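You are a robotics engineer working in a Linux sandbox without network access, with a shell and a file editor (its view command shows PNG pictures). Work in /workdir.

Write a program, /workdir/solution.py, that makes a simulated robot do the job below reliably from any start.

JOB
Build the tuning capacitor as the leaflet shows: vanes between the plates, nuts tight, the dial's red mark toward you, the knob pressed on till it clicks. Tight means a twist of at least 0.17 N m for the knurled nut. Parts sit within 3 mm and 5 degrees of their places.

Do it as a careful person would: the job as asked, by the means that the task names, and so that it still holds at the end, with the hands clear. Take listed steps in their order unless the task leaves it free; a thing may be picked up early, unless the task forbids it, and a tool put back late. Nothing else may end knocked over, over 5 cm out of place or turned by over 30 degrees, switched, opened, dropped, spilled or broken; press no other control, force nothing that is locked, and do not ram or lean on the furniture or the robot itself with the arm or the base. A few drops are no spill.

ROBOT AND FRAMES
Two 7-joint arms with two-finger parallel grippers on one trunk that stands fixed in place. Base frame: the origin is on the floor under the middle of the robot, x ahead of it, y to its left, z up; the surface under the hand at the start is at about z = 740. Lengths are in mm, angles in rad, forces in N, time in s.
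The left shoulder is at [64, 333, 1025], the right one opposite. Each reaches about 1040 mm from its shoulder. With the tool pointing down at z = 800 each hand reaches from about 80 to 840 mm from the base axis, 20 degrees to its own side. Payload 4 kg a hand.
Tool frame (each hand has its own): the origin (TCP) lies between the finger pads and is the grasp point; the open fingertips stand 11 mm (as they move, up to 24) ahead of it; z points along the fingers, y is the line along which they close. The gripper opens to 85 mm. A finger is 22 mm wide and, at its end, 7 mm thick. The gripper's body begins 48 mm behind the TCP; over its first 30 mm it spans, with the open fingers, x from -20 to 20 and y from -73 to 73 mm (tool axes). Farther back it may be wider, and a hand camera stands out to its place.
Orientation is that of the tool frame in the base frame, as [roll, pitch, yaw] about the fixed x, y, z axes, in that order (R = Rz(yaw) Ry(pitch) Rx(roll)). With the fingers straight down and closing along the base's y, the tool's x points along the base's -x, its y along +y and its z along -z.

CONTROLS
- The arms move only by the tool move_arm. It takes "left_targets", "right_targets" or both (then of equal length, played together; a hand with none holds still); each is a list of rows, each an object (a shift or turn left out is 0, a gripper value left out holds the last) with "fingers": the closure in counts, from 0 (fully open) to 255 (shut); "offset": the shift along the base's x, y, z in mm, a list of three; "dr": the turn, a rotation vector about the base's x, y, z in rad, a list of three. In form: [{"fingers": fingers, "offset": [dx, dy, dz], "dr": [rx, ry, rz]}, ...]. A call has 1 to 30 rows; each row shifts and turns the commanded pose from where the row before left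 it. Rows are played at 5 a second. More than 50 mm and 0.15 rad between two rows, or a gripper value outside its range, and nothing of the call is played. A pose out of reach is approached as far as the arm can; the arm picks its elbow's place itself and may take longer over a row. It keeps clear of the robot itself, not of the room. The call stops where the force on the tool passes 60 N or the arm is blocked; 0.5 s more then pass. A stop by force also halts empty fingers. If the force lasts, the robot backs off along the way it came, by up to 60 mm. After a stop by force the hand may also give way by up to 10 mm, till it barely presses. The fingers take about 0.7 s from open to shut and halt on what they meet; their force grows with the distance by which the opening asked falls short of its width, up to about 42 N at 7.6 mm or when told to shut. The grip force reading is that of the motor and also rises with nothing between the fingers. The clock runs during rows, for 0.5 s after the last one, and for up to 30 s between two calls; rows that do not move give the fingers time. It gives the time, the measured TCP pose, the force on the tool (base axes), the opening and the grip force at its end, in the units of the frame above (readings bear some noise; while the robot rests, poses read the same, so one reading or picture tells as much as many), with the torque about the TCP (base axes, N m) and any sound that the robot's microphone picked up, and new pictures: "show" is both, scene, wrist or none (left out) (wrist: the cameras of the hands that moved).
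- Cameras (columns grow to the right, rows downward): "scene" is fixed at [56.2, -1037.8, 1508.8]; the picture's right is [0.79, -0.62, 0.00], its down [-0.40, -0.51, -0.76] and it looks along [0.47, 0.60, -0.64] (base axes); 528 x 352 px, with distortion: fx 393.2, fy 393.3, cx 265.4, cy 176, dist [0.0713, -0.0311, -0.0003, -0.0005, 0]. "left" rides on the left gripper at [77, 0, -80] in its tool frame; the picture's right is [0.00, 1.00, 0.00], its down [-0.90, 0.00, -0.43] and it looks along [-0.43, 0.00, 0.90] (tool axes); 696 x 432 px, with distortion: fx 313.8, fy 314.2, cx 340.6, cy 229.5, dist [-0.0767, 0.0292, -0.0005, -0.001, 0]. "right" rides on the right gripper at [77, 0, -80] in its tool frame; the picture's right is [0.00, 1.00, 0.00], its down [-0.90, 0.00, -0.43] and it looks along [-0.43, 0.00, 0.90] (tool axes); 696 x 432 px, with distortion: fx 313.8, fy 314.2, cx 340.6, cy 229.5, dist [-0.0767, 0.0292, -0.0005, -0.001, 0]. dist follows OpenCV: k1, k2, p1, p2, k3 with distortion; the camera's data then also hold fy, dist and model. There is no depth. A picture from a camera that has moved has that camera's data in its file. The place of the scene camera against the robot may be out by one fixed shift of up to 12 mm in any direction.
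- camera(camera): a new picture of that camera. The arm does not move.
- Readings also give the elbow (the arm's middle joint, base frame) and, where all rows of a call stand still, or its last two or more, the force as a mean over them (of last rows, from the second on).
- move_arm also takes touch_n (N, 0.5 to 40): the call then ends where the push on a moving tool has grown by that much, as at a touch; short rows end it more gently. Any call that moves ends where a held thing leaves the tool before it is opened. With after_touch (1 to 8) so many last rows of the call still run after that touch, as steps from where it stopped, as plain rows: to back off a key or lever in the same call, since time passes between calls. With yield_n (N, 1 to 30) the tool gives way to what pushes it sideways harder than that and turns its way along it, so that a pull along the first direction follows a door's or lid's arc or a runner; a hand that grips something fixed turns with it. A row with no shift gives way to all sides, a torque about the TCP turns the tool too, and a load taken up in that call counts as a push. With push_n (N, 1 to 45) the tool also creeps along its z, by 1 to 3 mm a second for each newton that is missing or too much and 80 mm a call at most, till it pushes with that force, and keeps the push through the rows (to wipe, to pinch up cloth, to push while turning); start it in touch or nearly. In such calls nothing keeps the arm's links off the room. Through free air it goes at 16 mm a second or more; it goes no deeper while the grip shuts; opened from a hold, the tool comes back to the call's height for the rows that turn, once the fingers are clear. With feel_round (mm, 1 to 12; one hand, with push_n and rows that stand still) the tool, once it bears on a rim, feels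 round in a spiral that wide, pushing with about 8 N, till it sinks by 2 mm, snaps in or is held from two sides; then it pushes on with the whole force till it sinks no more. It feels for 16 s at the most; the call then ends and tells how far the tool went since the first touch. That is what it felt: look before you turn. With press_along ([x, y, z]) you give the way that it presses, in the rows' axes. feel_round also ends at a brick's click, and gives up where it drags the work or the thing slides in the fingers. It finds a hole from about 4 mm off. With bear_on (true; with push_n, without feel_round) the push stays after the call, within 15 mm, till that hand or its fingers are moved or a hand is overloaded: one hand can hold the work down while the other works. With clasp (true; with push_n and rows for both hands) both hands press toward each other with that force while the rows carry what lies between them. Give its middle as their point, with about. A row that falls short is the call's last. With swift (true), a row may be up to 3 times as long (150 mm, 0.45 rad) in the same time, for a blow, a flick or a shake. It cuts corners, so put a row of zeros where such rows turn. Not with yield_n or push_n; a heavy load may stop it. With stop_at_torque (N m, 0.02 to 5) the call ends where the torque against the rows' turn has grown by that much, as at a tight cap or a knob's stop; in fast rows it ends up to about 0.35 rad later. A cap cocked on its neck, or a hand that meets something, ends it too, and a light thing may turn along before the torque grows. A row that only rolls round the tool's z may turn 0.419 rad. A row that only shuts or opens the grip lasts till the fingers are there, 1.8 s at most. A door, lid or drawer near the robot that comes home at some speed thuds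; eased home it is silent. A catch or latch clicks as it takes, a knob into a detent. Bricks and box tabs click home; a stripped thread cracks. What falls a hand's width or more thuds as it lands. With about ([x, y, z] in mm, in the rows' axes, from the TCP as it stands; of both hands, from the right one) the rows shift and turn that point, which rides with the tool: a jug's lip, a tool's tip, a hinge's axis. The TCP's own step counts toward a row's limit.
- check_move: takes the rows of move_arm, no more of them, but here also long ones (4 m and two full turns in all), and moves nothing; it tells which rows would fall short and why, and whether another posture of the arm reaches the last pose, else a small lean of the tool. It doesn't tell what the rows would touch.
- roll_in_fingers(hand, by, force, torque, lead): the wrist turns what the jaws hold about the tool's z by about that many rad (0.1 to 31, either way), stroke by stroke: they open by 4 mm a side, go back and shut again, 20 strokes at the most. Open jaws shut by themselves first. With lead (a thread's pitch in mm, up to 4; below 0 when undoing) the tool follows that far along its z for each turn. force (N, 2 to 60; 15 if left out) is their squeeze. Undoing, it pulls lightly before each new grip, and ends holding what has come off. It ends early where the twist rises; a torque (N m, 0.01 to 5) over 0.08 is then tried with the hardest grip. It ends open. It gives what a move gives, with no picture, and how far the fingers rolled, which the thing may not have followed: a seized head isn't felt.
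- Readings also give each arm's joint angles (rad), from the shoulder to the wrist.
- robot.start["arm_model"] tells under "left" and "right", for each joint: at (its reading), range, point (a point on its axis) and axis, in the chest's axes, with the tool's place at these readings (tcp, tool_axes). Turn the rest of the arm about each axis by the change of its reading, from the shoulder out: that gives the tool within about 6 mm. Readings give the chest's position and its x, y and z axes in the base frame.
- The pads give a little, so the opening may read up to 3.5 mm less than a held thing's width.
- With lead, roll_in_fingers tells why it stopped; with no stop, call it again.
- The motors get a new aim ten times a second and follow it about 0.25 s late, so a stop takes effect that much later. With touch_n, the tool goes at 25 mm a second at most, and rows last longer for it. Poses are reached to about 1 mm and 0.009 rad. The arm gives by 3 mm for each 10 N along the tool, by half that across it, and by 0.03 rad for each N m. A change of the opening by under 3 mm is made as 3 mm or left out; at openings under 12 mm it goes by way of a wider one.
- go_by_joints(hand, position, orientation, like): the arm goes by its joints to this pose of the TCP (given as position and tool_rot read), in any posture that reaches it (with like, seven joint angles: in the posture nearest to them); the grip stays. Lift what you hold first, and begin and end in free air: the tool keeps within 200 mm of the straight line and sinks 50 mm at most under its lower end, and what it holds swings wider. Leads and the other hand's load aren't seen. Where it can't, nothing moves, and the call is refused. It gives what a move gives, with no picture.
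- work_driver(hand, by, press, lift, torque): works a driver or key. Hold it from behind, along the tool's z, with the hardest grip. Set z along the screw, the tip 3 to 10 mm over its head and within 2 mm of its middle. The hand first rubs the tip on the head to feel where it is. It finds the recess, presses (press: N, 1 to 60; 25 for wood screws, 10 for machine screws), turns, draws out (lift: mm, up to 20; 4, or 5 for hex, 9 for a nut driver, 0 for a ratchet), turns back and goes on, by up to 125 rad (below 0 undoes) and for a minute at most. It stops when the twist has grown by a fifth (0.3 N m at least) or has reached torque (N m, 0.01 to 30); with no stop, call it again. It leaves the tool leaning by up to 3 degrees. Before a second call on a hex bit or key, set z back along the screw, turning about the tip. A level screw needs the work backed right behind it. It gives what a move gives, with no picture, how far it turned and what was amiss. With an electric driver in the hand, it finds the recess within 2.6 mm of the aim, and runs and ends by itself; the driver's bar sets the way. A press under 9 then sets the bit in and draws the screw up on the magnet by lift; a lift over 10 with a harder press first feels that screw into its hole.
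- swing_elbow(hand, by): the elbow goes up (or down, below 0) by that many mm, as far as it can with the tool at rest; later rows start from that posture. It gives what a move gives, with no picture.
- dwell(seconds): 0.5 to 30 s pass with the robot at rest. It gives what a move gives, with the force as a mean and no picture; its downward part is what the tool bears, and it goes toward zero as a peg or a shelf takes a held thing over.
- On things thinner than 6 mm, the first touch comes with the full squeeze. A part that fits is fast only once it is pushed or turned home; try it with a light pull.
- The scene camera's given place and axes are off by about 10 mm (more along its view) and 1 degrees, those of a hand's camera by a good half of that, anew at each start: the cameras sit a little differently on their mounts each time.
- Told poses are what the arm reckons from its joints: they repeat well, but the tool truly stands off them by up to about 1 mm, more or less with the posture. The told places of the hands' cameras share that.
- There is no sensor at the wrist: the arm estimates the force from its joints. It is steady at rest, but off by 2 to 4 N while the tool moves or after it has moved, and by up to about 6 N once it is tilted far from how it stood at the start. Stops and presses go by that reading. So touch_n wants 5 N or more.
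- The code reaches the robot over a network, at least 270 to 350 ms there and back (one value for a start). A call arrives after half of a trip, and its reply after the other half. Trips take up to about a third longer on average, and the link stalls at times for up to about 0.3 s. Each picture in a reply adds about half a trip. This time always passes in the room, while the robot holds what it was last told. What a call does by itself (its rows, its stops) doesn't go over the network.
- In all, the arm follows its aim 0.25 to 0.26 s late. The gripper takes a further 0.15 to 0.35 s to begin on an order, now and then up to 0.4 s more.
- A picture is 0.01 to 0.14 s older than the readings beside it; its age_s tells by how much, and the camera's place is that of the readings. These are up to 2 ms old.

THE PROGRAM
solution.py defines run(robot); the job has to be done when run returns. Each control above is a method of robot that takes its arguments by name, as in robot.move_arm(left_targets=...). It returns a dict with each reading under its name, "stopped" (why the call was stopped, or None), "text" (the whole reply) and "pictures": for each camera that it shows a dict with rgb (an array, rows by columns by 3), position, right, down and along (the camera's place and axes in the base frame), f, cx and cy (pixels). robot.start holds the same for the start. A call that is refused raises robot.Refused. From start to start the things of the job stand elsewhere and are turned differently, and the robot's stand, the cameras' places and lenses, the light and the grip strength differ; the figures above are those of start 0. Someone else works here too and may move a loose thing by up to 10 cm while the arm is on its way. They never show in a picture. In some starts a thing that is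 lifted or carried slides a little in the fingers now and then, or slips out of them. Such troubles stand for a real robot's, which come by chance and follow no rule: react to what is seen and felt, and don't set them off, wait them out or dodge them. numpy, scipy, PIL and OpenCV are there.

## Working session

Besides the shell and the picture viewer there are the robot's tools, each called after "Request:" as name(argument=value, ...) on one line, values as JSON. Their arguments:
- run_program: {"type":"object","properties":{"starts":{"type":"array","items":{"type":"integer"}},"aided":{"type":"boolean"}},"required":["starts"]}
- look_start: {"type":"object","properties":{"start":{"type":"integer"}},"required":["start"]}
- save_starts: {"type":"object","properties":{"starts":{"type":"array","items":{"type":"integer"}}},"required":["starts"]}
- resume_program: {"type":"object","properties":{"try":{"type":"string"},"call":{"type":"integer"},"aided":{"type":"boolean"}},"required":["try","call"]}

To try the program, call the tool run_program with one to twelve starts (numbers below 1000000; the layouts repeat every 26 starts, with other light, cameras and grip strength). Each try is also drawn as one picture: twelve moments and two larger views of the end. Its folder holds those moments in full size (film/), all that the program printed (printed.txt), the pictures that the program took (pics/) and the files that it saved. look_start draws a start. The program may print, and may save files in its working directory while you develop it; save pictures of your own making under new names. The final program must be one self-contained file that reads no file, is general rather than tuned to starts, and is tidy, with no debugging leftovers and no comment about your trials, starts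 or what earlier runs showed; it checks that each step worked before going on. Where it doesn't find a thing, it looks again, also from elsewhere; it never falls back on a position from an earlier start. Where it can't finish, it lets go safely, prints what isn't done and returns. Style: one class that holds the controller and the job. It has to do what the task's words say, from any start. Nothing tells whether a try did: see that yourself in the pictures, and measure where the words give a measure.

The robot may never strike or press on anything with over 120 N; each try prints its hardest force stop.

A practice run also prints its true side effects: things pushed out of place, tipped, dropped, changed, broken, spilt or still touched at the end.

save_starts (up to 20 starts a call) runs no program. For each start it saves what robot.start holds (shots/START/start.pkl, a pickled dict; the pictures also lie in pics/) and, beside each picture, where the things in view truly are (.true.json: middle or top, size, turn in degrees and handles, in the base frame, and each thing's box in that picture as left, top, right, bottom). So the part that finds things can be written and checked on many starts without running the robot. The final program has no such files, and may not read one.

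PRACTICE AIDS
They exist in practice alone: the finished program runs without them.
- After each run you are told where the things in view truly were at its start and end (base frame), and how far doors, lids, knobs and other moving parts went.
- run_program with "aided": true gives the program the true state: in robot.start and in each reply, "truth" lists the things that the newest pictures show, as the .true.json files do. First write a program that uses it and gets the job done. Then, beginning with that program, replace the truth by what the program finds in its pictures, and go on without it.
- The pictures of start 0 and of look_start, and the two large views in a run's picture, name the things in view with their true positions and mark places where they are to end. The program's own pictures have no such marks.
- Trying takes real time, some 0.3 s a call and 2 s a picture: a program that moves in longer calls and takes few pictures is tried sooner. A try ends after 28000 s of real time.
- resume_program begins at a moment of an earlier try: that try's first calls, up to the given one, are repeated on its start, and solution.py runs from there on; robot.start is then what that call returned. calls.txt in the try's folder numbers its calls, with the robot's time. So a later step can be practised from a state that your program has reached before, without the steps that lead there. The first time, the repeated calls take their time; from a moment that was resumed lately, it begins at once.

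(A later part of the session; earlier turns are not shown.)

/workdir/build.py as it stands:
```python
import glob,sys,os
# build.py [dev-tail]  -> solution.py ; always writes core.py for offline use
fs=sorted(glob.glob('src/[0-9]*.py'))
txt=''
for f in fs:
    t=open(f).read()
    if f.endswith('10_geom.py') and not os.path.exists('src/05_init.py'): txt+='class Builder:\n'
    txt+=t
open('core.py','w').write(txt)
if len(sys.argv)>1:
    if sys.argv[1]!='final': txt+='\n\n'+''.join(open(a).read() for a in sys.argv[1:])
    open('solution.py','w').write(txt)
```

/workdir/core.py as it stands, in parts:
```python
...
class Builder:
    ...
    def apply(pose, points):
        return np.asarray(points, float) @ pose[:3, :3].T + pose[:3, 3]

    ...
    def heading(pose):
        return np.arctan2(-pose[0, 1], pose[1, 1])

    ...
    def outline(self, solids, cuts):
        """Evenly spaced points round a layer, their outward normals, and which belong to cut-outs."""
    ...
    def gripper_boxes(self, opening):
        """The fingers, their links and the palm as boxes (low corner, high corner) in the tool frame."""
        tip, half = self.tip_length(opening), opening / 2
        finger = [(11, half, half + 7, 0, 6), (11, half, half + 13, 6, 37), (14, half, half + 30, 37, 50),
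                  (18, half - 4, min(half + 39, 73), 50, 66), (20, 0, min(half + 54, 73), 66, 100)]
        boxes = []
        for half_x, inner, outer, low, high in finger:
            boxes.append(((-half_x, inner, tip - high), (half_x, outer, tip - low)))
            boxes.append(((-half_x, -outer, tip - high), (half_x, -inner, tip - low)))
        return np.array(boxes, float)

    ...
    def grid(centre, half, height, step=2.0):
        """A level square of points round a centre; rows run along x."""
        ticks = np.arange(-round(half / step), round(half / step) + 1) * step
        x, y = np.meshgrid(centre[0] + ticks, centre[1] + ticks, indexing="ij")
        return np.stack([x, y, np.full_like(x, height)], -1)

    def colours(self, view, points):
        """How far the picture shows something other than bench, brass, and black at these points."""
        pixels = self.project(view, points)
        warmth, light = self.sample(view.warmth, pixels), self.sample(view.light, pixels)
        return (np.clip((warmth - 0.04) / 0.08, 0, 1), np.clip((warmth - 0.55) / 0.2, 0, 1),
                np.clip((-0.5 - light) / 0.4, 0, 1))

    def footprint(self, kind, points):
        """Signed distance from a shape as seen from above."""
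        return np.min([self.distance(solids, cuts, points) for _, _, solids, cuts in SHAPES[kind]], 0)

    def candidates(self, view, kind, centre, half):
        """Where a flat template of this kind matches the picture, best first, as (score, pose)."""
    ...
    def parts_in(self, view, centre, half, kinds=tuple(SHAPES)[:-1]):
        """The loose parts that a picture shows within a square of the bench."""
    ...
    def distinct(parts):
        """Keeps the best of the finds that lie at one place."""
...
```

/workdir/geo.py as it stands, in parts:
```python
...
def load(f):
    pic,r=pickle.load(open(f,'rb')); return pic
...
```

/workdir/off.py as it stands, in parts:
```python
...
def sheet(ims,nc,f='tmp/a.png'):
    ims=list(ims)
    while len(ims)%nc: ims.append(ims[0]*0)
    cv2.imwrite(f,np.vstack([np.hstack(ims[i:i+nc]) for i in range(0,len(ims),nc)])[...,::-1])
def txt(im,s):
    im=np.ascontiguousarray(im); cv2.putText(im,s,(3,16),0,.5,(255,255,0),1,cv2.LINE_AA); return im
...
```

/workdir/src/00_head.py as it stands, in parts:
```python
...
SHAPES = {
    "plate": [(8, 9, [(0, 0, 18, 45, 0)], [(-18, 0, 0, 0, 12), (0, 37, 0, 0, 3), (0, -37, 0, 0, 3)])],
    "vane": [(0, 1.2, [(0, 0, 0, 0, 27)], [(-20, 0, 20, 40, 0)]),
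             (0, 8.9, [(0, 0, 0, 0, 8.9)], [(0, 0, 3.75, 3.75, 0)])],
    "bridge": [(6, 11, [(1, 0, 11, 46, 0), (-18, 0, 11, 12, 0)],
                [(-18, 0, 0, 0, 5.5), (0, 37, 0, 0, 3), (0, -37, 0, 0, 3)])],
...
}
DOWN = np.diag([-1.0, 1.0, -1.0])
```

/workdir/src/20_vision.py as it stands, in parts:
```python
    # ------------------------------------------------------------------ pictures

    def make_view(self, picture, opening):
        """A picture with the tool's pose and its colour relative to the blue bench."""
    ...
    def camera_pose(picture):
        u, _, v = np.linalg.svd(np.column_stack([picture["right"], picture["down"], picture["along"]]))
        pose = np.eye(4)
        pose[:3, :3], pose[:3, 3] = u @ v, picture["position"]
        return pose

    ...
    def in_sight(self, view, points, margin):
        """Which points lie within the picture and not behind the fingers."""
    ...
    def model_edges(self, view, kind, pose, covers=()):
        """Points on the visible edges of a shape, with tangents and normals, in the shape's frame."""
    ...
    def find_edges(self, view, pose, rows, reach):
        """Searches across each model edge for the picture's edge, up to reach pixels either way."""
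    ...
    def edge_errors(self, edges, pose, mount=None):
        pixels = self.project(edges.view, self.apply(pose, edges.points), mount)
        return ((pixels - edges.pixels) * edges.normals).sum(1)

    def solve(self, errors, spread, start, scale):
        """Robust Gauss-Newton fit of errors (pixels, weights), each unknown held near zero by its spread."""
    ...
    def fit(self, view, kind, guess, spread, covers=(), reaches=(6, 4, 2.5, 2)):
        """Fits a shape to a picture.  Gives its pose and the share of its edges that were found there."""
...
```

```bash
cd /workdir; python3 - <<'E'
s=open('src/00_head.py').read()
s=s.replace('''DOWN = np.diag([-1.0, 1.0, -1.0])


''','''COUNTS = {"plate": 6, "vane": 5, "bridge": 1, "nut": 2, "dial": 1, "knob": 1}
DOWN = np.diag([-1.0, 1.0, -1.0, 1.0])  # the tool pointing down with its camera toward the robot
SHOULDER = (60, -333, 0)                # from the chest
WRIST, REACH = 309, 728                 # from the TCP back to the wrist; from the shoulder out to it
CRUISE = 152                            # the TCP's height over the bench that clears the jig


''')
open('src/00_head.py','w').write(s)
s=open('src/10_geom.py').read()
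s=s.replace('''"""The fingers, their links and the palm as boxes (low corner, high corner) in the tool frame."""''','''"""The fingers, their links and the palm as boxes (low corner, high corner) in the tool frame."""''')
open('src/10_geom.py','w').write(s)
E
cat > src/05_init.py <<'E'
class Builder:
    """The controller and the job."""

    def __init__(self, robot):
        self.robot = robot
        self.read(robot.start)
        self.aim = self.tool.copy()
        self.shoulder = np.add(robot.start["chest position"], SHOULDER)
        self.told_mount = np.linalg.inv(self.tool) @ self.camera_pose(robot.start["pictures"]["right"])
        self.mount = self.told_mount.copy()
        self.outlines = {kind: [self.outline(solids, cuts) for _, _, solids, cuts in layers]
                         for kind, layers in SHAPES.items()}
        self.bench = 740.0
        self.jig = None
        self.loose = []
        self.fitted = []
        self.clutter = np.empty((0, 3))

    def note(self, *words):
        pass

E
cat > src/40_move.py <<'E'
    # ------------------------------------------------------------------ moving

    def read(self, reply):
        self.reply = reply
        self.opening = reply["right_gripper_width"]
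        self.tool = self.pose(reply["right_position"],
                              Rotation.from_euler("xyz", reply["right_tool_rot"]).as_rotvec())

    def look(self):
        return self.make_view(self.robot.camera(camera="right")["pictures"]["right"], self.opening)

    def upright(self, position, yaw, lean=(0, 0)):
        """A pose of the tool pointing down, turned about the vertical and then leaned."""
        return self.pose(position, (*lean, 0)) @ self.pose(turn=(0, 0, yaw)) @ DOWN

    def azimuth(self, pose):
        return np.arctan2(pose[1, 3] - self.shoulder[1], pose[0, 3] - self.shoulder[0])

    def coordinates(self, pose, wrist=0.0):
        """A tool pose as position, yaw and lean, with the yaw that the last joint reaches near this angle."""
        axis = np.cross((0, 0, -1), pose[:3, 2])
        lean = axis / np.sinc(np.arccos(min(1.0, -pose[2, 2])) / np.pi)
        lowest = self.azimuth(pose) + wrist
        yaw = lowest + (self.heading(self.pose(turn=-lean) @ pose) - lowest) % (2 * np.pi)
        return np.r_[pose[:3, 3], yaw, lean[:2]]

    def overreach(self, pose):
        return np.linalg.norm(self.apply(pose, (0, 0, -WRIST)) - self.shoulder) - REACH

    def reachable(self, pose):
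        """The pose, leaned outward about the TCP as far as the arm needs to reach it."""
        azimuth, leaned = self.azimuth(pose), pose.copy()
        step = self.pose(turn=0.01 * np.array([np.sin(azimuth), -np.cos(azimuth), 0]))[:3, :3]
        for _ in range(60):
            if self.overreach(leaned) <= 0:
                break
            leaned[:3, :3] = step @ leaned[:3, :3]
        return leaned

    def shifted(self, pose, up):
        return self.pose((0, 0, up)) @ pose

    def play(self, rows, **options):
        """Plays rows.  Tells whether they ran to their end."""
        for first in range(0, len(rows), 30):
            self.read(self.robot.move_arm(right_targets=rows[first:first + 30], **options))
            if self.reply["stopped"]:
                self.aim = self.tool.copy()
                return False
        return True

    def move(self, *targets, step=40, opening=None, free=True, **options):
        """Goes through poses along straight lines.  Tells whether it got to the last one.

        In free air the readings also correct what is known of the pose that the arm aims at.
        """
        here = self.coordinates(self.aim, self.reply["right_joint angles"][6])
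        last, rows = self.aim, []
        for target in targets:
            way = self.coordinates(target) - here
            turn = abs(way[3]) + np.linalg.norm(way[4:])
            count = int(np.ceil(max(np.linalg.norm(way[:3]) / step, turn / min(0.14, step / 100), 1)))
            for point in np.linspace(here, here + way, count + 1)[1:]:
                pose = self.upright(point[:3], point[3], point[4:])
                rows.append({"offset": (pose - last)[:3, 3].tolist(),
                             "dr": Rotation.from_matrix(pose[:3, :3] @ last[:3, :3].T).as_rotvec().tolist()})
                last = pose
            here = here + way
        if opening is not None:
            rows[0]["fingers"] = self.closure(opening)
        self.aim = last
        if not self.play(rows, **options):
            return False
        if free:
            error = np.linalg.inv(self.aim) @ self.tool
            self.aim = self.aim @ self.pose(error[:3, 3] / 2, Rotation.from_matrix(error[:3, :3]).as_rotvec() / 2)
        return True

    def travel(self, target, **options):
        """Goes up, across above the jig's height, and down to a pose."""
        ends = [self.reachable(self.shifted(pose, max(0, self.bench + CRUISE - pose[2, 3])))
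                for pose in (self.aim, target)]
        return self.move(*ends, self.reachable(target), **options)

    @staticmethod
    def closure(opening):
        return int(round(np.interp(opening, (0, 18.4, 28.1, 35.1, 52.2, 85), (255, 200, 170, 150, 100, 0))))

    def fingers(self, opening):
        self.play([{"fingers": self.closure(opening)}, {}, {}])

E
cat > src/50_survey.py <<'E'
    # ------------------------------------------------------------------ getting to know the bench

    def viewpoint(self, centre, yaw, span, lean=(0, 0)):
        """The tool pose that has a point in the middle of the picture, span away from the camera."""
        pose = self.upright((0, 0, 0), np.radians(yaw), np.radians(lean))
        pose[:3, 3] = centre - self.apply(pose @ self.mount, (0, 0, span))
        return pose

    def jig_in(self, view, centre, half):
        """The jig's pose as one picture shows it, or None."""
        for _, guess in self.candidates(view, "jig", centre, half)[:3]:
            pose, quality = self.fit(view, "jig", guess, (5, 5, 5, 0.015, 0.015, 0.1))
            if quality > 0.4:
                return pose
        return None

    def find_jig(self):
        view = self.make_view(self.robot.start["pictures"]["right"], self.opening)
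        for side in (0, -150, 150, -300, 300, None):
            self.jig = self.jig_in(view, view.tool[:2, 3] + (100, 0), 300)
            if self.jig is not None or side is None:
                return self.jig is not None
            self.travel(self.upright(self.shoulder * (1, 1, 0) + (400, side - 100, self.bench + 280), np.pi / 2))
            view = self.look()

    def calibrate(self):
        """Looks at the jig from all round and finds both its pose and how the camera sits on the hand."""
        views, poses = [], []
        for yaw, span, lean in ((20, 330, (0, 0)), (90, 250, (0, 0)), (90, 290, (-24, 0)), (100, 290, (18, 0)),
                                (180, 270, (0, 0)), (270, 250, (0, 0)), (270, 290, (24, 0)), (260, 290, (-18, 0))):
            self.travel(self.viewpoint(self.apply(self.jig, (8, 0, 15)), yaw, span, lean), opening=85)
            view = self.look()
            pose = self.jig_in(view, self.jig[:2, 3], 40)
            if pose is not None:
                views.append(view)
                poses.append(pose)
        if len(views) < 5:
            return False
        level = self.pose((*np.mean(poses, 0)[:2, 3], self.bench), (0, 0, self.heading(np.mean(poses, 0))))

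        def unpack(values):
            return level @ self.pose(values[:3], (0, 0, values[3])), self.told_mount @ self.pose(values[4:7], values[7:])

        def errors(values):
            jig, mount = unpack(values)
            return (np.concatenate([self.edge_errors(edges, jig, mount) for edges in found]),
                    np.concatenate([edges.weight for edges in found]) / 30)

        values = np.zeros(10)
        for reach, scale in ((2, 20), (3, 1), (2, 0.5)):
            found = [self.find_edges(view, pose, self.model_edges(view, "jig", pose), reach)
                     for view, pose in zip(views, poses)]
            values = self.solve(errors, (20, 20, 5, 0.1, 8, 8, 8, 0.03, 0.03, 0.03), values, scale)
            self.jig, self.mount = unpack(values)
            poses = [self.jig] * len(views)
        self.bench = self.jig[2, 3]
        error, weight = errors(values)
        self.note("calibrated", len(views), values, self.jig, np.median(abs(error[weight > 0.01])))
        return np.median(abs(error[weight > 0.01])) < 0.6

    def missing(self):
        kinds = [part.kind for part in self.loose + self.fitted]
        return [kind for kind, count in COUNTS.items() if kinds.count(kind) < count]

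    def survey(self):
        """Finds the loose parts round the jig, and whatever else stands on the bench."""
        self.loose, views = [], []
        stations = [(90, 0, 0), (90, 0, -210), (90, 0, -400), (270, -20, -150), (270, -20, 60), (270, -20, 280),
                    (90, -140, -300), (90, -140, -100), (90, -140, 100)]
        for yaw, ahead, side in stations:
            station = self.upright((0, 0, 0), np.radians(yaw))
            station[:3, 3] = self.jig[:3, 3] + (ahead, side, 300) - self.apply(station, self.mount[:3, 3])
            self.travel(station, opening=85)
            views.append(self.look())
            centre = self.apply(views[-1].tool @ self.mount, (0, 0, 330))
            self.loose = self.distinct(self.loose + self.parts_in(views[-1], centre, 280))
            if len(views) >= 3 and not self.missing():
                break
        self.map_clutter(views)
        self.note("survey", len(views), self.missing(), [(part.kind, part.pose, part.score) for part in self.loose])

    def map_clutter(self, views):
        """Takes what is neither bench nor part to rise from its edge as steeply as the leaflet does."""
        points = self.grid(self.jig[:2, 3], 520, self.bench, 4.0)
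        covered = np.ones(points.shape[:2], bool)
        for view in views:
            covered &= (self.colours(view, points)[0] > 0.5) | ~self.in_sight(view, points, 4)
        for kind, pose in [("jig", self.jig)] + [(part.kind, part.pose) for part in self.loose]:
            covered &= self.footprint(kind, self.apply(np.linalg.inv(pose), points)) > 6
        covered = cv2.morphologyEx(covered.astype(np.uint8), cv2.MORPH_OPEN, np.ones((4, 4), np.uint8))
        points[..., 2] += 6 + 2.1 * 4 * cv2.distanceTransform(covered, cv2.DIST_L2, 5)
        self.clutter = points[covered > 0]

E
cat > dev.py <<'E'
import pickle, time
np.set_printoptions(suppress=True, linewidth=220, precision=2)
def pv(T): return np.r_[T[:3,3].round(2),np.degrees(Rotation.from_matrix(T[:3,:3]).as_rotvec()).round(2)]
def fm(w):
    if isinstance(w,np.ndarray): return str(pv(w) if w.shape==(4,4) else w)
    if isinstance(w,(list,tuple)): return '('+' '.join(fm(x) for x in w)+')'
    if isinstance(w,float): return '%.2f'%w
    return str(w)
class Dev(Builder):
    n=0; calls=0
    def note(self,*w): print('[%d t%.0f]'%(self.calls,self.reply['t']),*[fm(x) for x in w])
    def read(self,r):
        super().read(r)
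        if hasattr(self,'aim'):
            self.calls+=1
            x=[l for l in r['text'].split('\n') if not l.startswith(('left_','right_','chest','t:','right joints','left joints'))]
            x=[l for l in x if l.strip()]
            if r['stopped'] or x: self.note('   >',r['stopped'],x,'F',r['right_contact_force'],'M',r['right_moment'],'w',self.opening,'z %.1f'%(self.tool[2,3]-self.bench))
    def look(self):
        self.calls+=1
        pic=self.robot.camera(camera='right')['pictures']['right']
        pickle.dump((pic,{k:v for k,v in self.reply.items() if k!='pictures'},{k:v for k,v in self.__dict__.items() if k not in('robot','reply','outlines','clutter')}),open('v%03d.pkl'%self.calls,'wb'))
        return self.make_view(pic,self.opening)
    def save(self,name):
        pickle.dump({k:v for k,v in self.__dict__.items() if k not in('robot','reply','outlines')},open(name,'wb'))
E
cat > tail_survey.py <<'E'


def run(robot):
    b=Dev(robot)
    robot.move_arm(left_targets=[{"offset":[0,36,0]}]*5); b.calls+=1
    print(b.find_jig(), b.jig[:3,3])
    print(b.calibrate())
    b.survey(); b.save('state.pkl')
E
echo >> src/30_detect.py; tail -c 200 src/20_vision.py | od -c | tail -2; python3 build.py dev.py tail_survey.py; python3 -c "import core"; grep -n "^    # ---" core.py
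```

```text
0000300   .   1   5   )   )   )  \n  \n
0000310
59:    # ------------------------------------------------------------------ geometry
126:    # ------------------------------------------------------------------ pictures
193:    # ------------------------------------------------------------------ fitting shapes to edges
286:    # ------------------------------------------------------------------ finding things on the bench
391:    # ------------------------------------------------------------------ moving
482:    # ------------------------------------------------------------------ getting to know the bench
```

Request:
run_program(starts=[0,3,21])

```text
start 0: the program ran to its end; ended at 60 s after 27 calls; force stops 0; side effects: none; picture: runs/007_start0/film.png
truly, at the start (base frame, mm): stator plate middle [449.0, -380.0, 745.0], turned -79.0 degrees; rotor vane middle [428.0, -633.0, 745.0], turned -116.0 degrees; stator plate middle [352.0, -306.0, 745.0], turned -72.0 degrees; rotor vane middle [354.0, -602.0, 745.0], turned -122.0 degrees; stator plate middle [517.0, -376.0, 745.0], turned -92.0 degrees; rotor vane middle [542.0, -636.0, 745.0], turned -112.0 degrees; stator plate middle [494.0, -242.0, 745.0], turned -67.0 degrees; rotor vane middle [473.0, -718.0, 745.0], turned -86.0 degrees; stator plate middle [618.0, -406.0, 745.0], turned -80.0 degrees; rotor vane middle [620.0, -646.0, 745.0], turned -57.0 degrees; stator plate middle [614.0, -252.0, 745.0], turned -74.0 degrees; ceramic bridge middle [419.0, -497.0, 746.0], turned 80.0 degrees; tuning dial middle [606.0, -722.0, 745.0], turned 2.0 degrees; knurled nut middle [400.0, -718.0, 748.0], turned 102.0 degrees; knurled nut middle [533.0, -778.0, 748.0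], turned 104.0 degrees; tuning knob middle [665.0, -781.0, 749.0], turned 20.0 degrees
truly, at the end (base frame, mm): stator plate middle [449.0, -380.0, 745.0], turned -79.0 degrees; rotor vane middle [428.0, -633.0, 745.0], turned -116.0 degrees; stator plate middle [352.0, -306.0, 745.0], turned -72.0 degrees; rotor vane middle [354.0, -602.0, 745.0], turned -122.0 degrees; stator plate middle [517.0, -376.0, 745.0], turned -92.0 degrees; rotor vane middle [542.0, -636.0, 745.0], turned -112.0 degrees; stator plate middle [494.0, -242.0, 745.0], turned -67.0 degrees; rotor vane middle [473.0, -718.0, 745.0], turned -86.0 degrees; stator plate middle [618.0, -406.0, 745.0], turned -80.0 degrees; rotor vane middle [620.0, -646.0, 745.0], turned -57.0 degrees; stator plate middle [614.0, -252.0, 745.0], turned -74.0 degrees; ceramic bridge middle [419.0, -497.0, 746.0], turned 80.0 degrees; tuning dial middle [606.0, -722.0, 745.0], turned 2.0 degrees; knurled nut middle [400.0, -718.0, 748.0], turned 102.0 degrees; knurled nut middle [533.0, -778.0, 748.0], turned 104.0 degrees; tuning knob middle [665.0, -781.0, 749.0], turned 20.0 degrees
True [ 523.44 -522.04  736.22]
[17 t30] calibrated 8 [ 0.07  0.07 -0.33 -0.   -3.41 -3.98 -3.08 -0.02  0.01  0.01] [ 525.85 -520.17  739.67    0.      0.      0.01] 0.22
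True
[27 t59] survey 5 () ((nut [ 533.72 -778.04  739.67    0.      0.      0.  ] 1.99) (plate [ 615.06 -251.85  739.71    0.      0.     16.25] 1.92) (plate [ 618.76 -406.26  739.64    0.      0.     10.13] 1.90) (nut [ 400.66 -717.89  739.65    0.      0.      0.  ] 1.89) (plate [ 494.51 -242.36  739.69    0.      0.     23.41] 1.87) (dial [ 606.96 -721.65  739.6     0.      0.     92.62] 1.86) (plate [ 352.68 -306.22  739.66    0.      0.     17.88] 1.85) (plate [ 518.05 -375.88  739.65    0.      0.     -1.94] 1.84) (vane [ 613.81 -651.73  739.58    0.      0.     31.75] 1.82) (plate [ 449.72 -380.13  739.7     0.      0.     11.56] 1.80) (vane [ 465.03 -718.92  739.62    0.      0.      3.61] 1.80) (bridge [ 411.74 -495.5   739.65    0.      0.    169.51] 1.79) (vane [ 347.83 -598.25  739.62    0.      0.    -32.54] 1.76) (vane [ 421.21 -629.55  739.63    0.      0.    -26.32] 1.73) (vane [ 535.17 -633.3   739.65    0.      0.    -22.63] 1.71) (knob [ 657.13 -789.93  739.68    0.      0.      0.  ] 1.43) (nut [ 420.16 -460.28  739.67    0.      0.      0.  ] 1.33) (knob [ 560.26 -477.86  739.68    0.      0.      0.  ] 0.97))

start 3: the program ran to its end; ended at 46 s after 23 calls; force stops 0; side effects: none; picture: runs/007_start3/film.png
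truly, at the start (base frame, mm): stator plate middle [532.0, -321.0, 745.0], turned -89.0 degrees; rotor vane middle [434.0, -567.0, 745.0], turned -69.0 degrees; stator plate middle [393.0, -261.0, 745.0], turned -106.0 degrees; rotor vane middle [522.0, -634.0, 745.0], turned -86.0 degrees; stator plate middle [598.0, -328.0, 745.0], turned -93.0 degrees; rotor vane middle [689.0, -446.0, 745.0], turned -51.0 degrees; stator plate middle [521.0, -201.0, 745.0], turned -86.0 degrees; rotor vane middle [592.0, -676.0, 745.0], turned -90.0 degrees; stator plate middle [687.0, -338.0, 745.0], turned -72.0 degrees; rotor vane middle [646.0, -592.0, 745.0], turned -102.0 degrees; stator plate middle [691.0, -222.0, 745.0], turned -87.0 degrees; ceramic bridge middle [440.0, -390.0, 746.0], turned 104.0 degrees; tuning dial middle [724.0, -684.0, 745.0], turned -8.0 degrees; knurled nut middle [449.0, -633.0, 748.0], turned 63.0 degrees; knurled nut middle [480.0, -776.0, 748.0], turned 67.0 degrees; tuning knob middle [560.0, -777.0, 749.0], turned 65.0 degrees
truly, at the end (base frame, mm): stator plate middle [532.0, -321.0, 745.0], turned -89.0 degrees; rotor vane middle [434.0, -567.0, 745.0], turned -69.0 degrees; stator plate middle [393.0, -261.0, 745.0], turned -106.0 degrees; rotor vane middle [522.0, -634.0, 745.0], turned -86.0 degrees; stator plate middle [598.0, -328.0, 745.0], turned -93.0 degrees; rotor vane middle [689.0, -446.0, 745.0], turned -51.0 degrees; stator plate middle [521.0, -201.0, 745.0], turned -86.0 degrees; rotor vane middle [592.0, -676.0, 745.0], turned -90.0 degrees; stator plate middle [687.0, -338.0, 745.0], turned -72.0 degrees; rotor vane middle [646.0, -592.0, 745.0], turned -102.0 degrees; stator plate middle [691.0, -222.0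, 745.0], turned -87.0 degrees; ceramic bridge middle [440.0, -390.0, 746.0], turned 104.0 degrees; tuning dial middle [724.0, -684.0, 745.0], turned -8.0 degrees; knurled nut middle [449.0, -633.0, 748.0], turned 63.0 degrees; knurled nut middle [480.0, -776.0, 748.0], turned 67.0 degrees; tuning knob middle [560.0, -777.0, 749.0], turned 65.0 degrees
True [ 570.53 -476.19  748.17]
[17 t29] calibrated 8 [-0.26 -0.22 -0.27  0.01 -0.56 -2.85  7.1   0.    0.01 -0.  ] [ 574.46 -470.13  739.73    0.      0.      0.15] 0.26
True
[23 t46] survey 3 () ((plate [ 685.42 -337.85  739.77    0.      0.     18.12] 1.92) (plate [ 689.61 -221.89  739.8     0.      0.      3.18] 1.92) (dial [ 723.63 -682.83  739.69    0.      0.     83.29] 1.92) (plate [ 596.72 -327.79  739.75    0.      0.     -2.9 ] 1.85) (nut [ 448.39 -633.45  739.71    0.      0.      0.  ] 1.85) (plate [ 530.81 -319.42  739.78    0.      0.      0.98] 1.82) (vane [ 582.27 -675.56  739.65    0.      0.      0.23] 1.79) (vane [ 681.24 -451.75  739.64    0.      0.     38.06] 1.78) (plate [ 520.01 -200.34  739.78    0.      0.      4.2 ] 1.76) (vane [ 636.2  -590.05  739.66    0.      0.    -12.41] 1.75) (bridge [ 431.01 -392.24  739.81   -0.     -0.   -165.89] 1.74) (plate [ 391.24 -258.03  739.8     0.      0.    -14.46] 1.74) (nut [ 479.93 -776.24  739.72    0.      0.      0.  ] 1.71) (vane [ 513.15 -634.2   739.68    0.      0.      4.55] 1.68) (vane [ 425.28 -569.7   739.65    0.      0.     21.51] 1.67) (knob [ 559.37 -777.18  739.71    0.      0.      0.  ] 1.51))

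start 21: the program ran to its end; ended at 47 s after 23 calls; force stops 0; side effects: none; picture: runs/007_start21/film.png
truly, at the start (base frame, mm): stator plate middle [493.0, -362.0, 745.0], turned -75.0 degrees; rotor vane middle [506.0, -584.0, 745.0], turned -90.0 degrees; stator plate middle [484.0, -243.0, 745.0], turned -77.0 degrees; rotor vane middle [539.0, -689.0, 745.0], turned -88.0 degrees; stator plate middle [587.0, -350.0, 745.0], turned -92.0 degrees; rotor vane middle [594.0, -603.0, 745.0], turned -11.0 degrees; stator plate middle [552.0, -192.0, 745.0], turned -94.0 degrees; rotor vane middle [592.0, -670.0, 745.0], turned -93.0 degrees; stator plate middle [685.0, -407.0, 745.0], turned -97.0 degrees; rotor vane middle [676.0, -523.0, 745.0], turned -63.0 degrees; stator plate middle [759.0, -220.0, 745.0], turned 76.0 degrees; ceramic bridge middle [492.0, -486.0, 746.0], turned 108.0 degrees; tuning dial middle [685.0, -677.0, 745.0], turned -10.0 degrees; knurled nut middle [464.0, -643.0, 748.0], turned 72.0 degrees; knurled nut middle [517.0, -785.0, 748.0], turned 98.0 degrees; tuning knob middle [667.0, -739.0, 749.0], turned -178.0 degrees
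truly, at the end (base frame, mm): stator plate middle [493.0, -362.0, 745.0], turned -75.0 degrees; rotor vane middle [506.0, -584.0, 745.0], turned -90.0 degrees; stator plate middle [484.0, -243.0, 745.0], turned -77.0 degrees; rotor vane middle [539.0, -689.0, 745.0], turned -88.0 degrees; stator plate middle [587.0, -350.0, 745.0], turned -92.0 degrees; rotor vane middle [594.0, -603.0, 745.0], turned -11.0 degrees; stator plate middle [552.0, -192.0, 745.0], turned -94.0 degrees; rotor vane middle [592.0, -670.0, 745.0], turned -93.0 degrees; stator plate middle [685.0, -407.0, 745.0], turned -97.0 degrees; rotor vane middle [676.0, -523.0, 745.0], turned -63.0 degrees; stator plate middle [759.0, -220.0, 745.0], turned 76.0 degrees; ceramic bridge middle [492.0, -486.0, 746.0], turned 108.0 degrees; tuning dial middle [685.0, -677.0, 745.0], turned -10.0 degrees; knurled nut middle [464.0, -643.0, 748.0], turned 72.0 degrees; knurled nut middle [517.0, -785.0, 748.0], turned 98.0 degrees; tuning knob middle [667.0, -739.0, 749.0], turned -178.0 degrees
True [ 568.45 -477.57  747.12]
[17 t29] calibrated 8 [-0.33 -0.12 -0.28  0.01  4.84  0.92  4.76 -0.   -0.   -0.01] [ 574.06 -471.67  739.72    0.      0.      0.  ] 0.31
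True
[23 t46] survey 3 () ((vane [ 666.14 -528.5   739.68    0.      0.     25.03] 1.88) (plate [ 683.9  -407.99  739.71    0.      0.     -7.03] 1.85) (dial [ 683.78 -677.45  739.57    0.      0.     80.72] 1.85) (plate [ 586.31 -351.23  739.79    0.      0.     -2.49] 1.79) (plate [ 483.39 -245.    739.79    0.      0.     13.18] 1.79) (vane [ 581.67 -670.78  739.65    0.      0.     -3.18] 1.78) (plate [ 492.14 -362.63  739.77    0.      0.     14.64] 1.78) (nut [ 463.64 -644.35  739.7     0.      0.      0.  ] 1.78) (bridge [ 483.58 -490.01  739.75   -0.     -0.   -162.07] 1.75) (plate [ 551.55 -193.34  739.8     0.      0.     -4.33] 1.72) (vane [ 528.82 -690.12  739.66    0.      0.      2.13] 1.70) (vane [ 496.07 -584.94  739.67    0.      0.     -0.12] 1.62) (vane [ 591.24 -613.21  739.68    0.      0.     78.24] 1.60) (nut [ 516.06 -786.68  739.71    0.      0.      0.  ] 1.59) (knob [ 665.67 -740.93  739.72    0.      0.      0.  ] 1.51) (nut [ 472.92 -460.45  739.73    0.      0.      0.  ] 1.41) (plate [ 761.84 -483.36  739.76   -0.     -0.   -176.67] 1.25))
```

```bash
cd /workdir; ls runs/007_start0 | tr '\n' ' '; cat >> off.py <<'E'
def lb(f):
    pic,r,d=pickle.load(open(f,'rb')); b=Builder.__new__(Builder); b.__dict__.update(d); b.reply=r
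    b.outlines={k:[b.outline(s,c) for _,_,s,c in L] for k,L in SHAPES.items()}; b.clutter=np.empty((0,3))
    return b,b.make_view(pic,r['right_gripper_width'])
def full(v,g=.8): return np.ascontiguousarray(((v.rgb/255)**g*255).astype(np.uint8)[::-1,::-1])
E
python3 - <<'E'
from off import *
fs=['runs/007_start0/v019.pkl','runs/007_start0/v021.pkl','runs/007_start0/v023.pkl','runs/007_start21/v019.pkl','runs/007_start21/v021.pkl','runs/007_start21/v023.pkl']
sheet([txt(full(lb(f)[1]),f) for f in fs],2)
E
```

```text
calls.txt film film.png pics printed.txt solution.py state.pkl v003.pkl v005.pkl v007.pkl v009.pkl v011.pkl v013.pkl v015.pkl v017.pkl v019.pkl v021.pkl v023.pkl v025.pkl v027.pkl 
```

View /workdir/tmp/a.png

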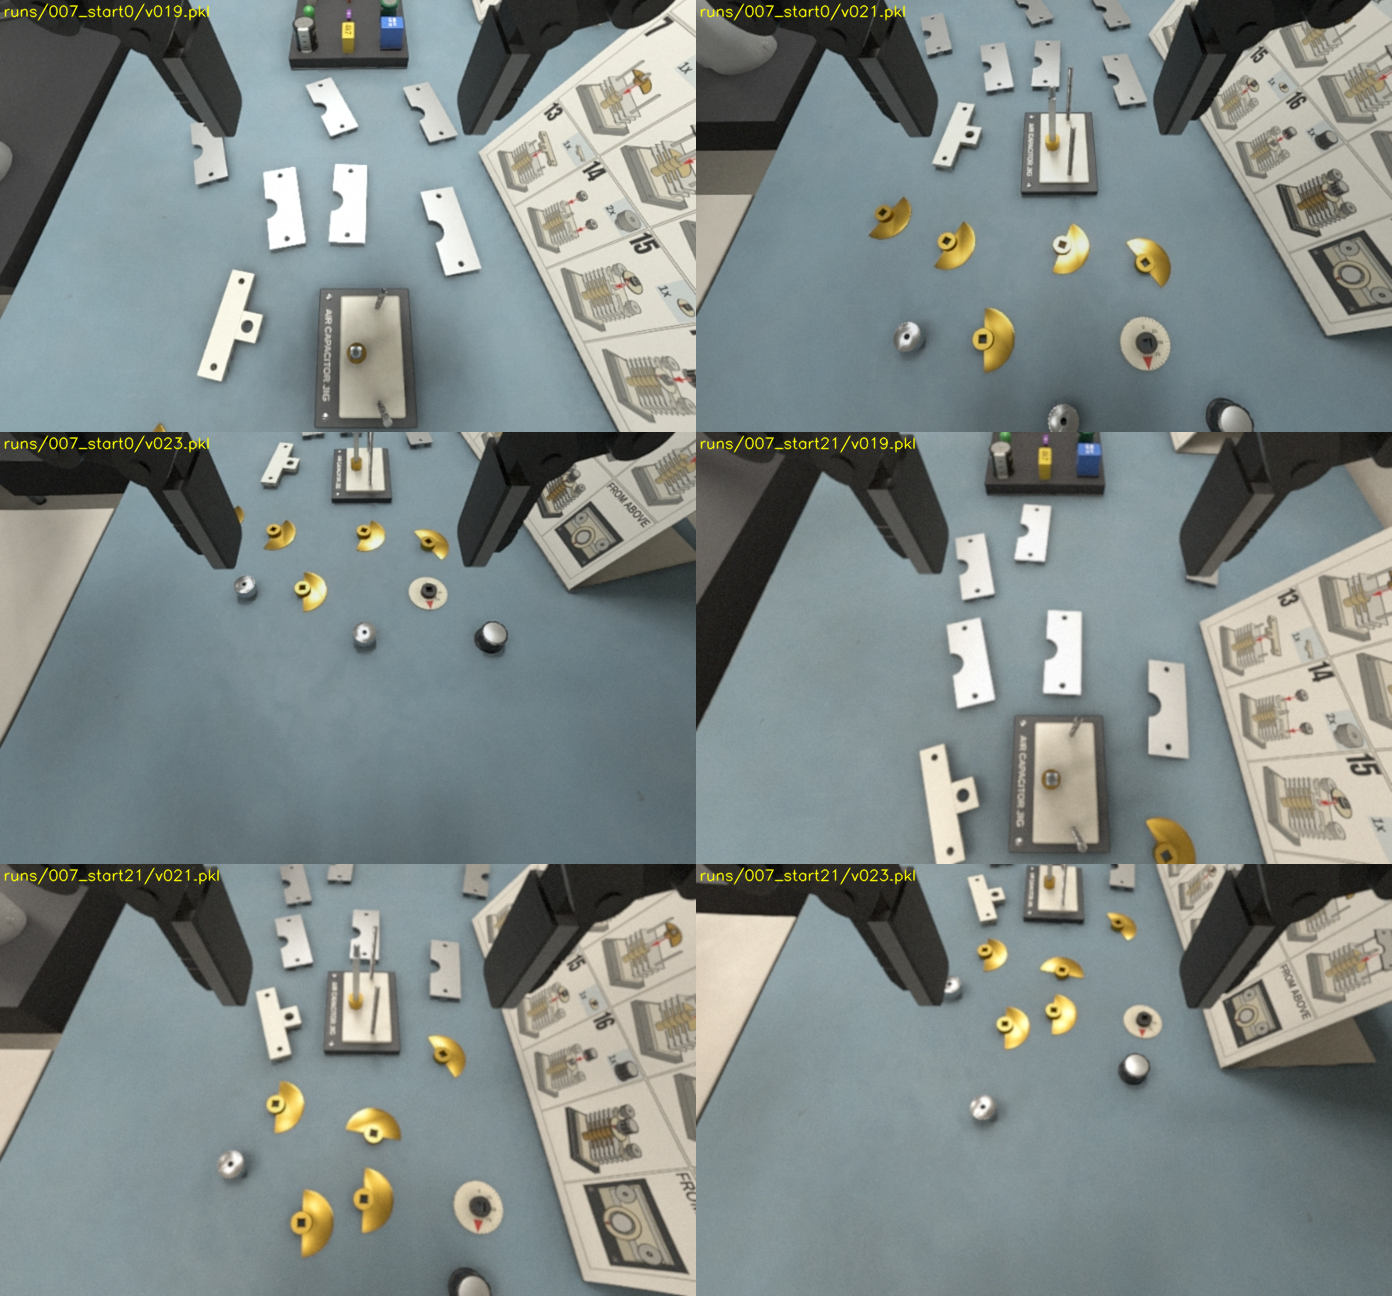

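```bash
cd /workdir; python3 - <<'E'
s=open('src/50_survey.py').read()
s=s.replace('''        stations = [(90, 0, 0), (90, 0, -210), (90, 0, -400), (270, -20, -150), (270, -20, 60), (270, -20, 280),
                    (90, -140, -300), (90, -140, -100), (90, -140, 100)]''','''        stations = [(90, 0, 140), (90, 0, -30), (90, 0, -200), (90, 0, -370), (270, -20, -170), (270, -20, 60),
                    (270, -20, 290), (90, -140, 100), (90, -140, -100), (90, -140, -300)]''')
s=s.replace("len(views) >= 3 and not self.missing()","len(views) >= 4 and not self.missing()")
open('src/50_survey.py','w').write(s)
E
cat > tail_survey.py <<'E'


def run(robot):
    b=Dev(robot)
    robot.move_arm(left_targets=[{"offset":[0,36,0]}]*5); b.calls+=1
    b.find_jig()
    b.calibrate()
    b.parts_in=lambda *a: []
    b.missing=lambda: []
    b.survey(); b.save('state.pkl')
E
python3 build.py dev.py tail_survey.py
```

```text
(no output)
```

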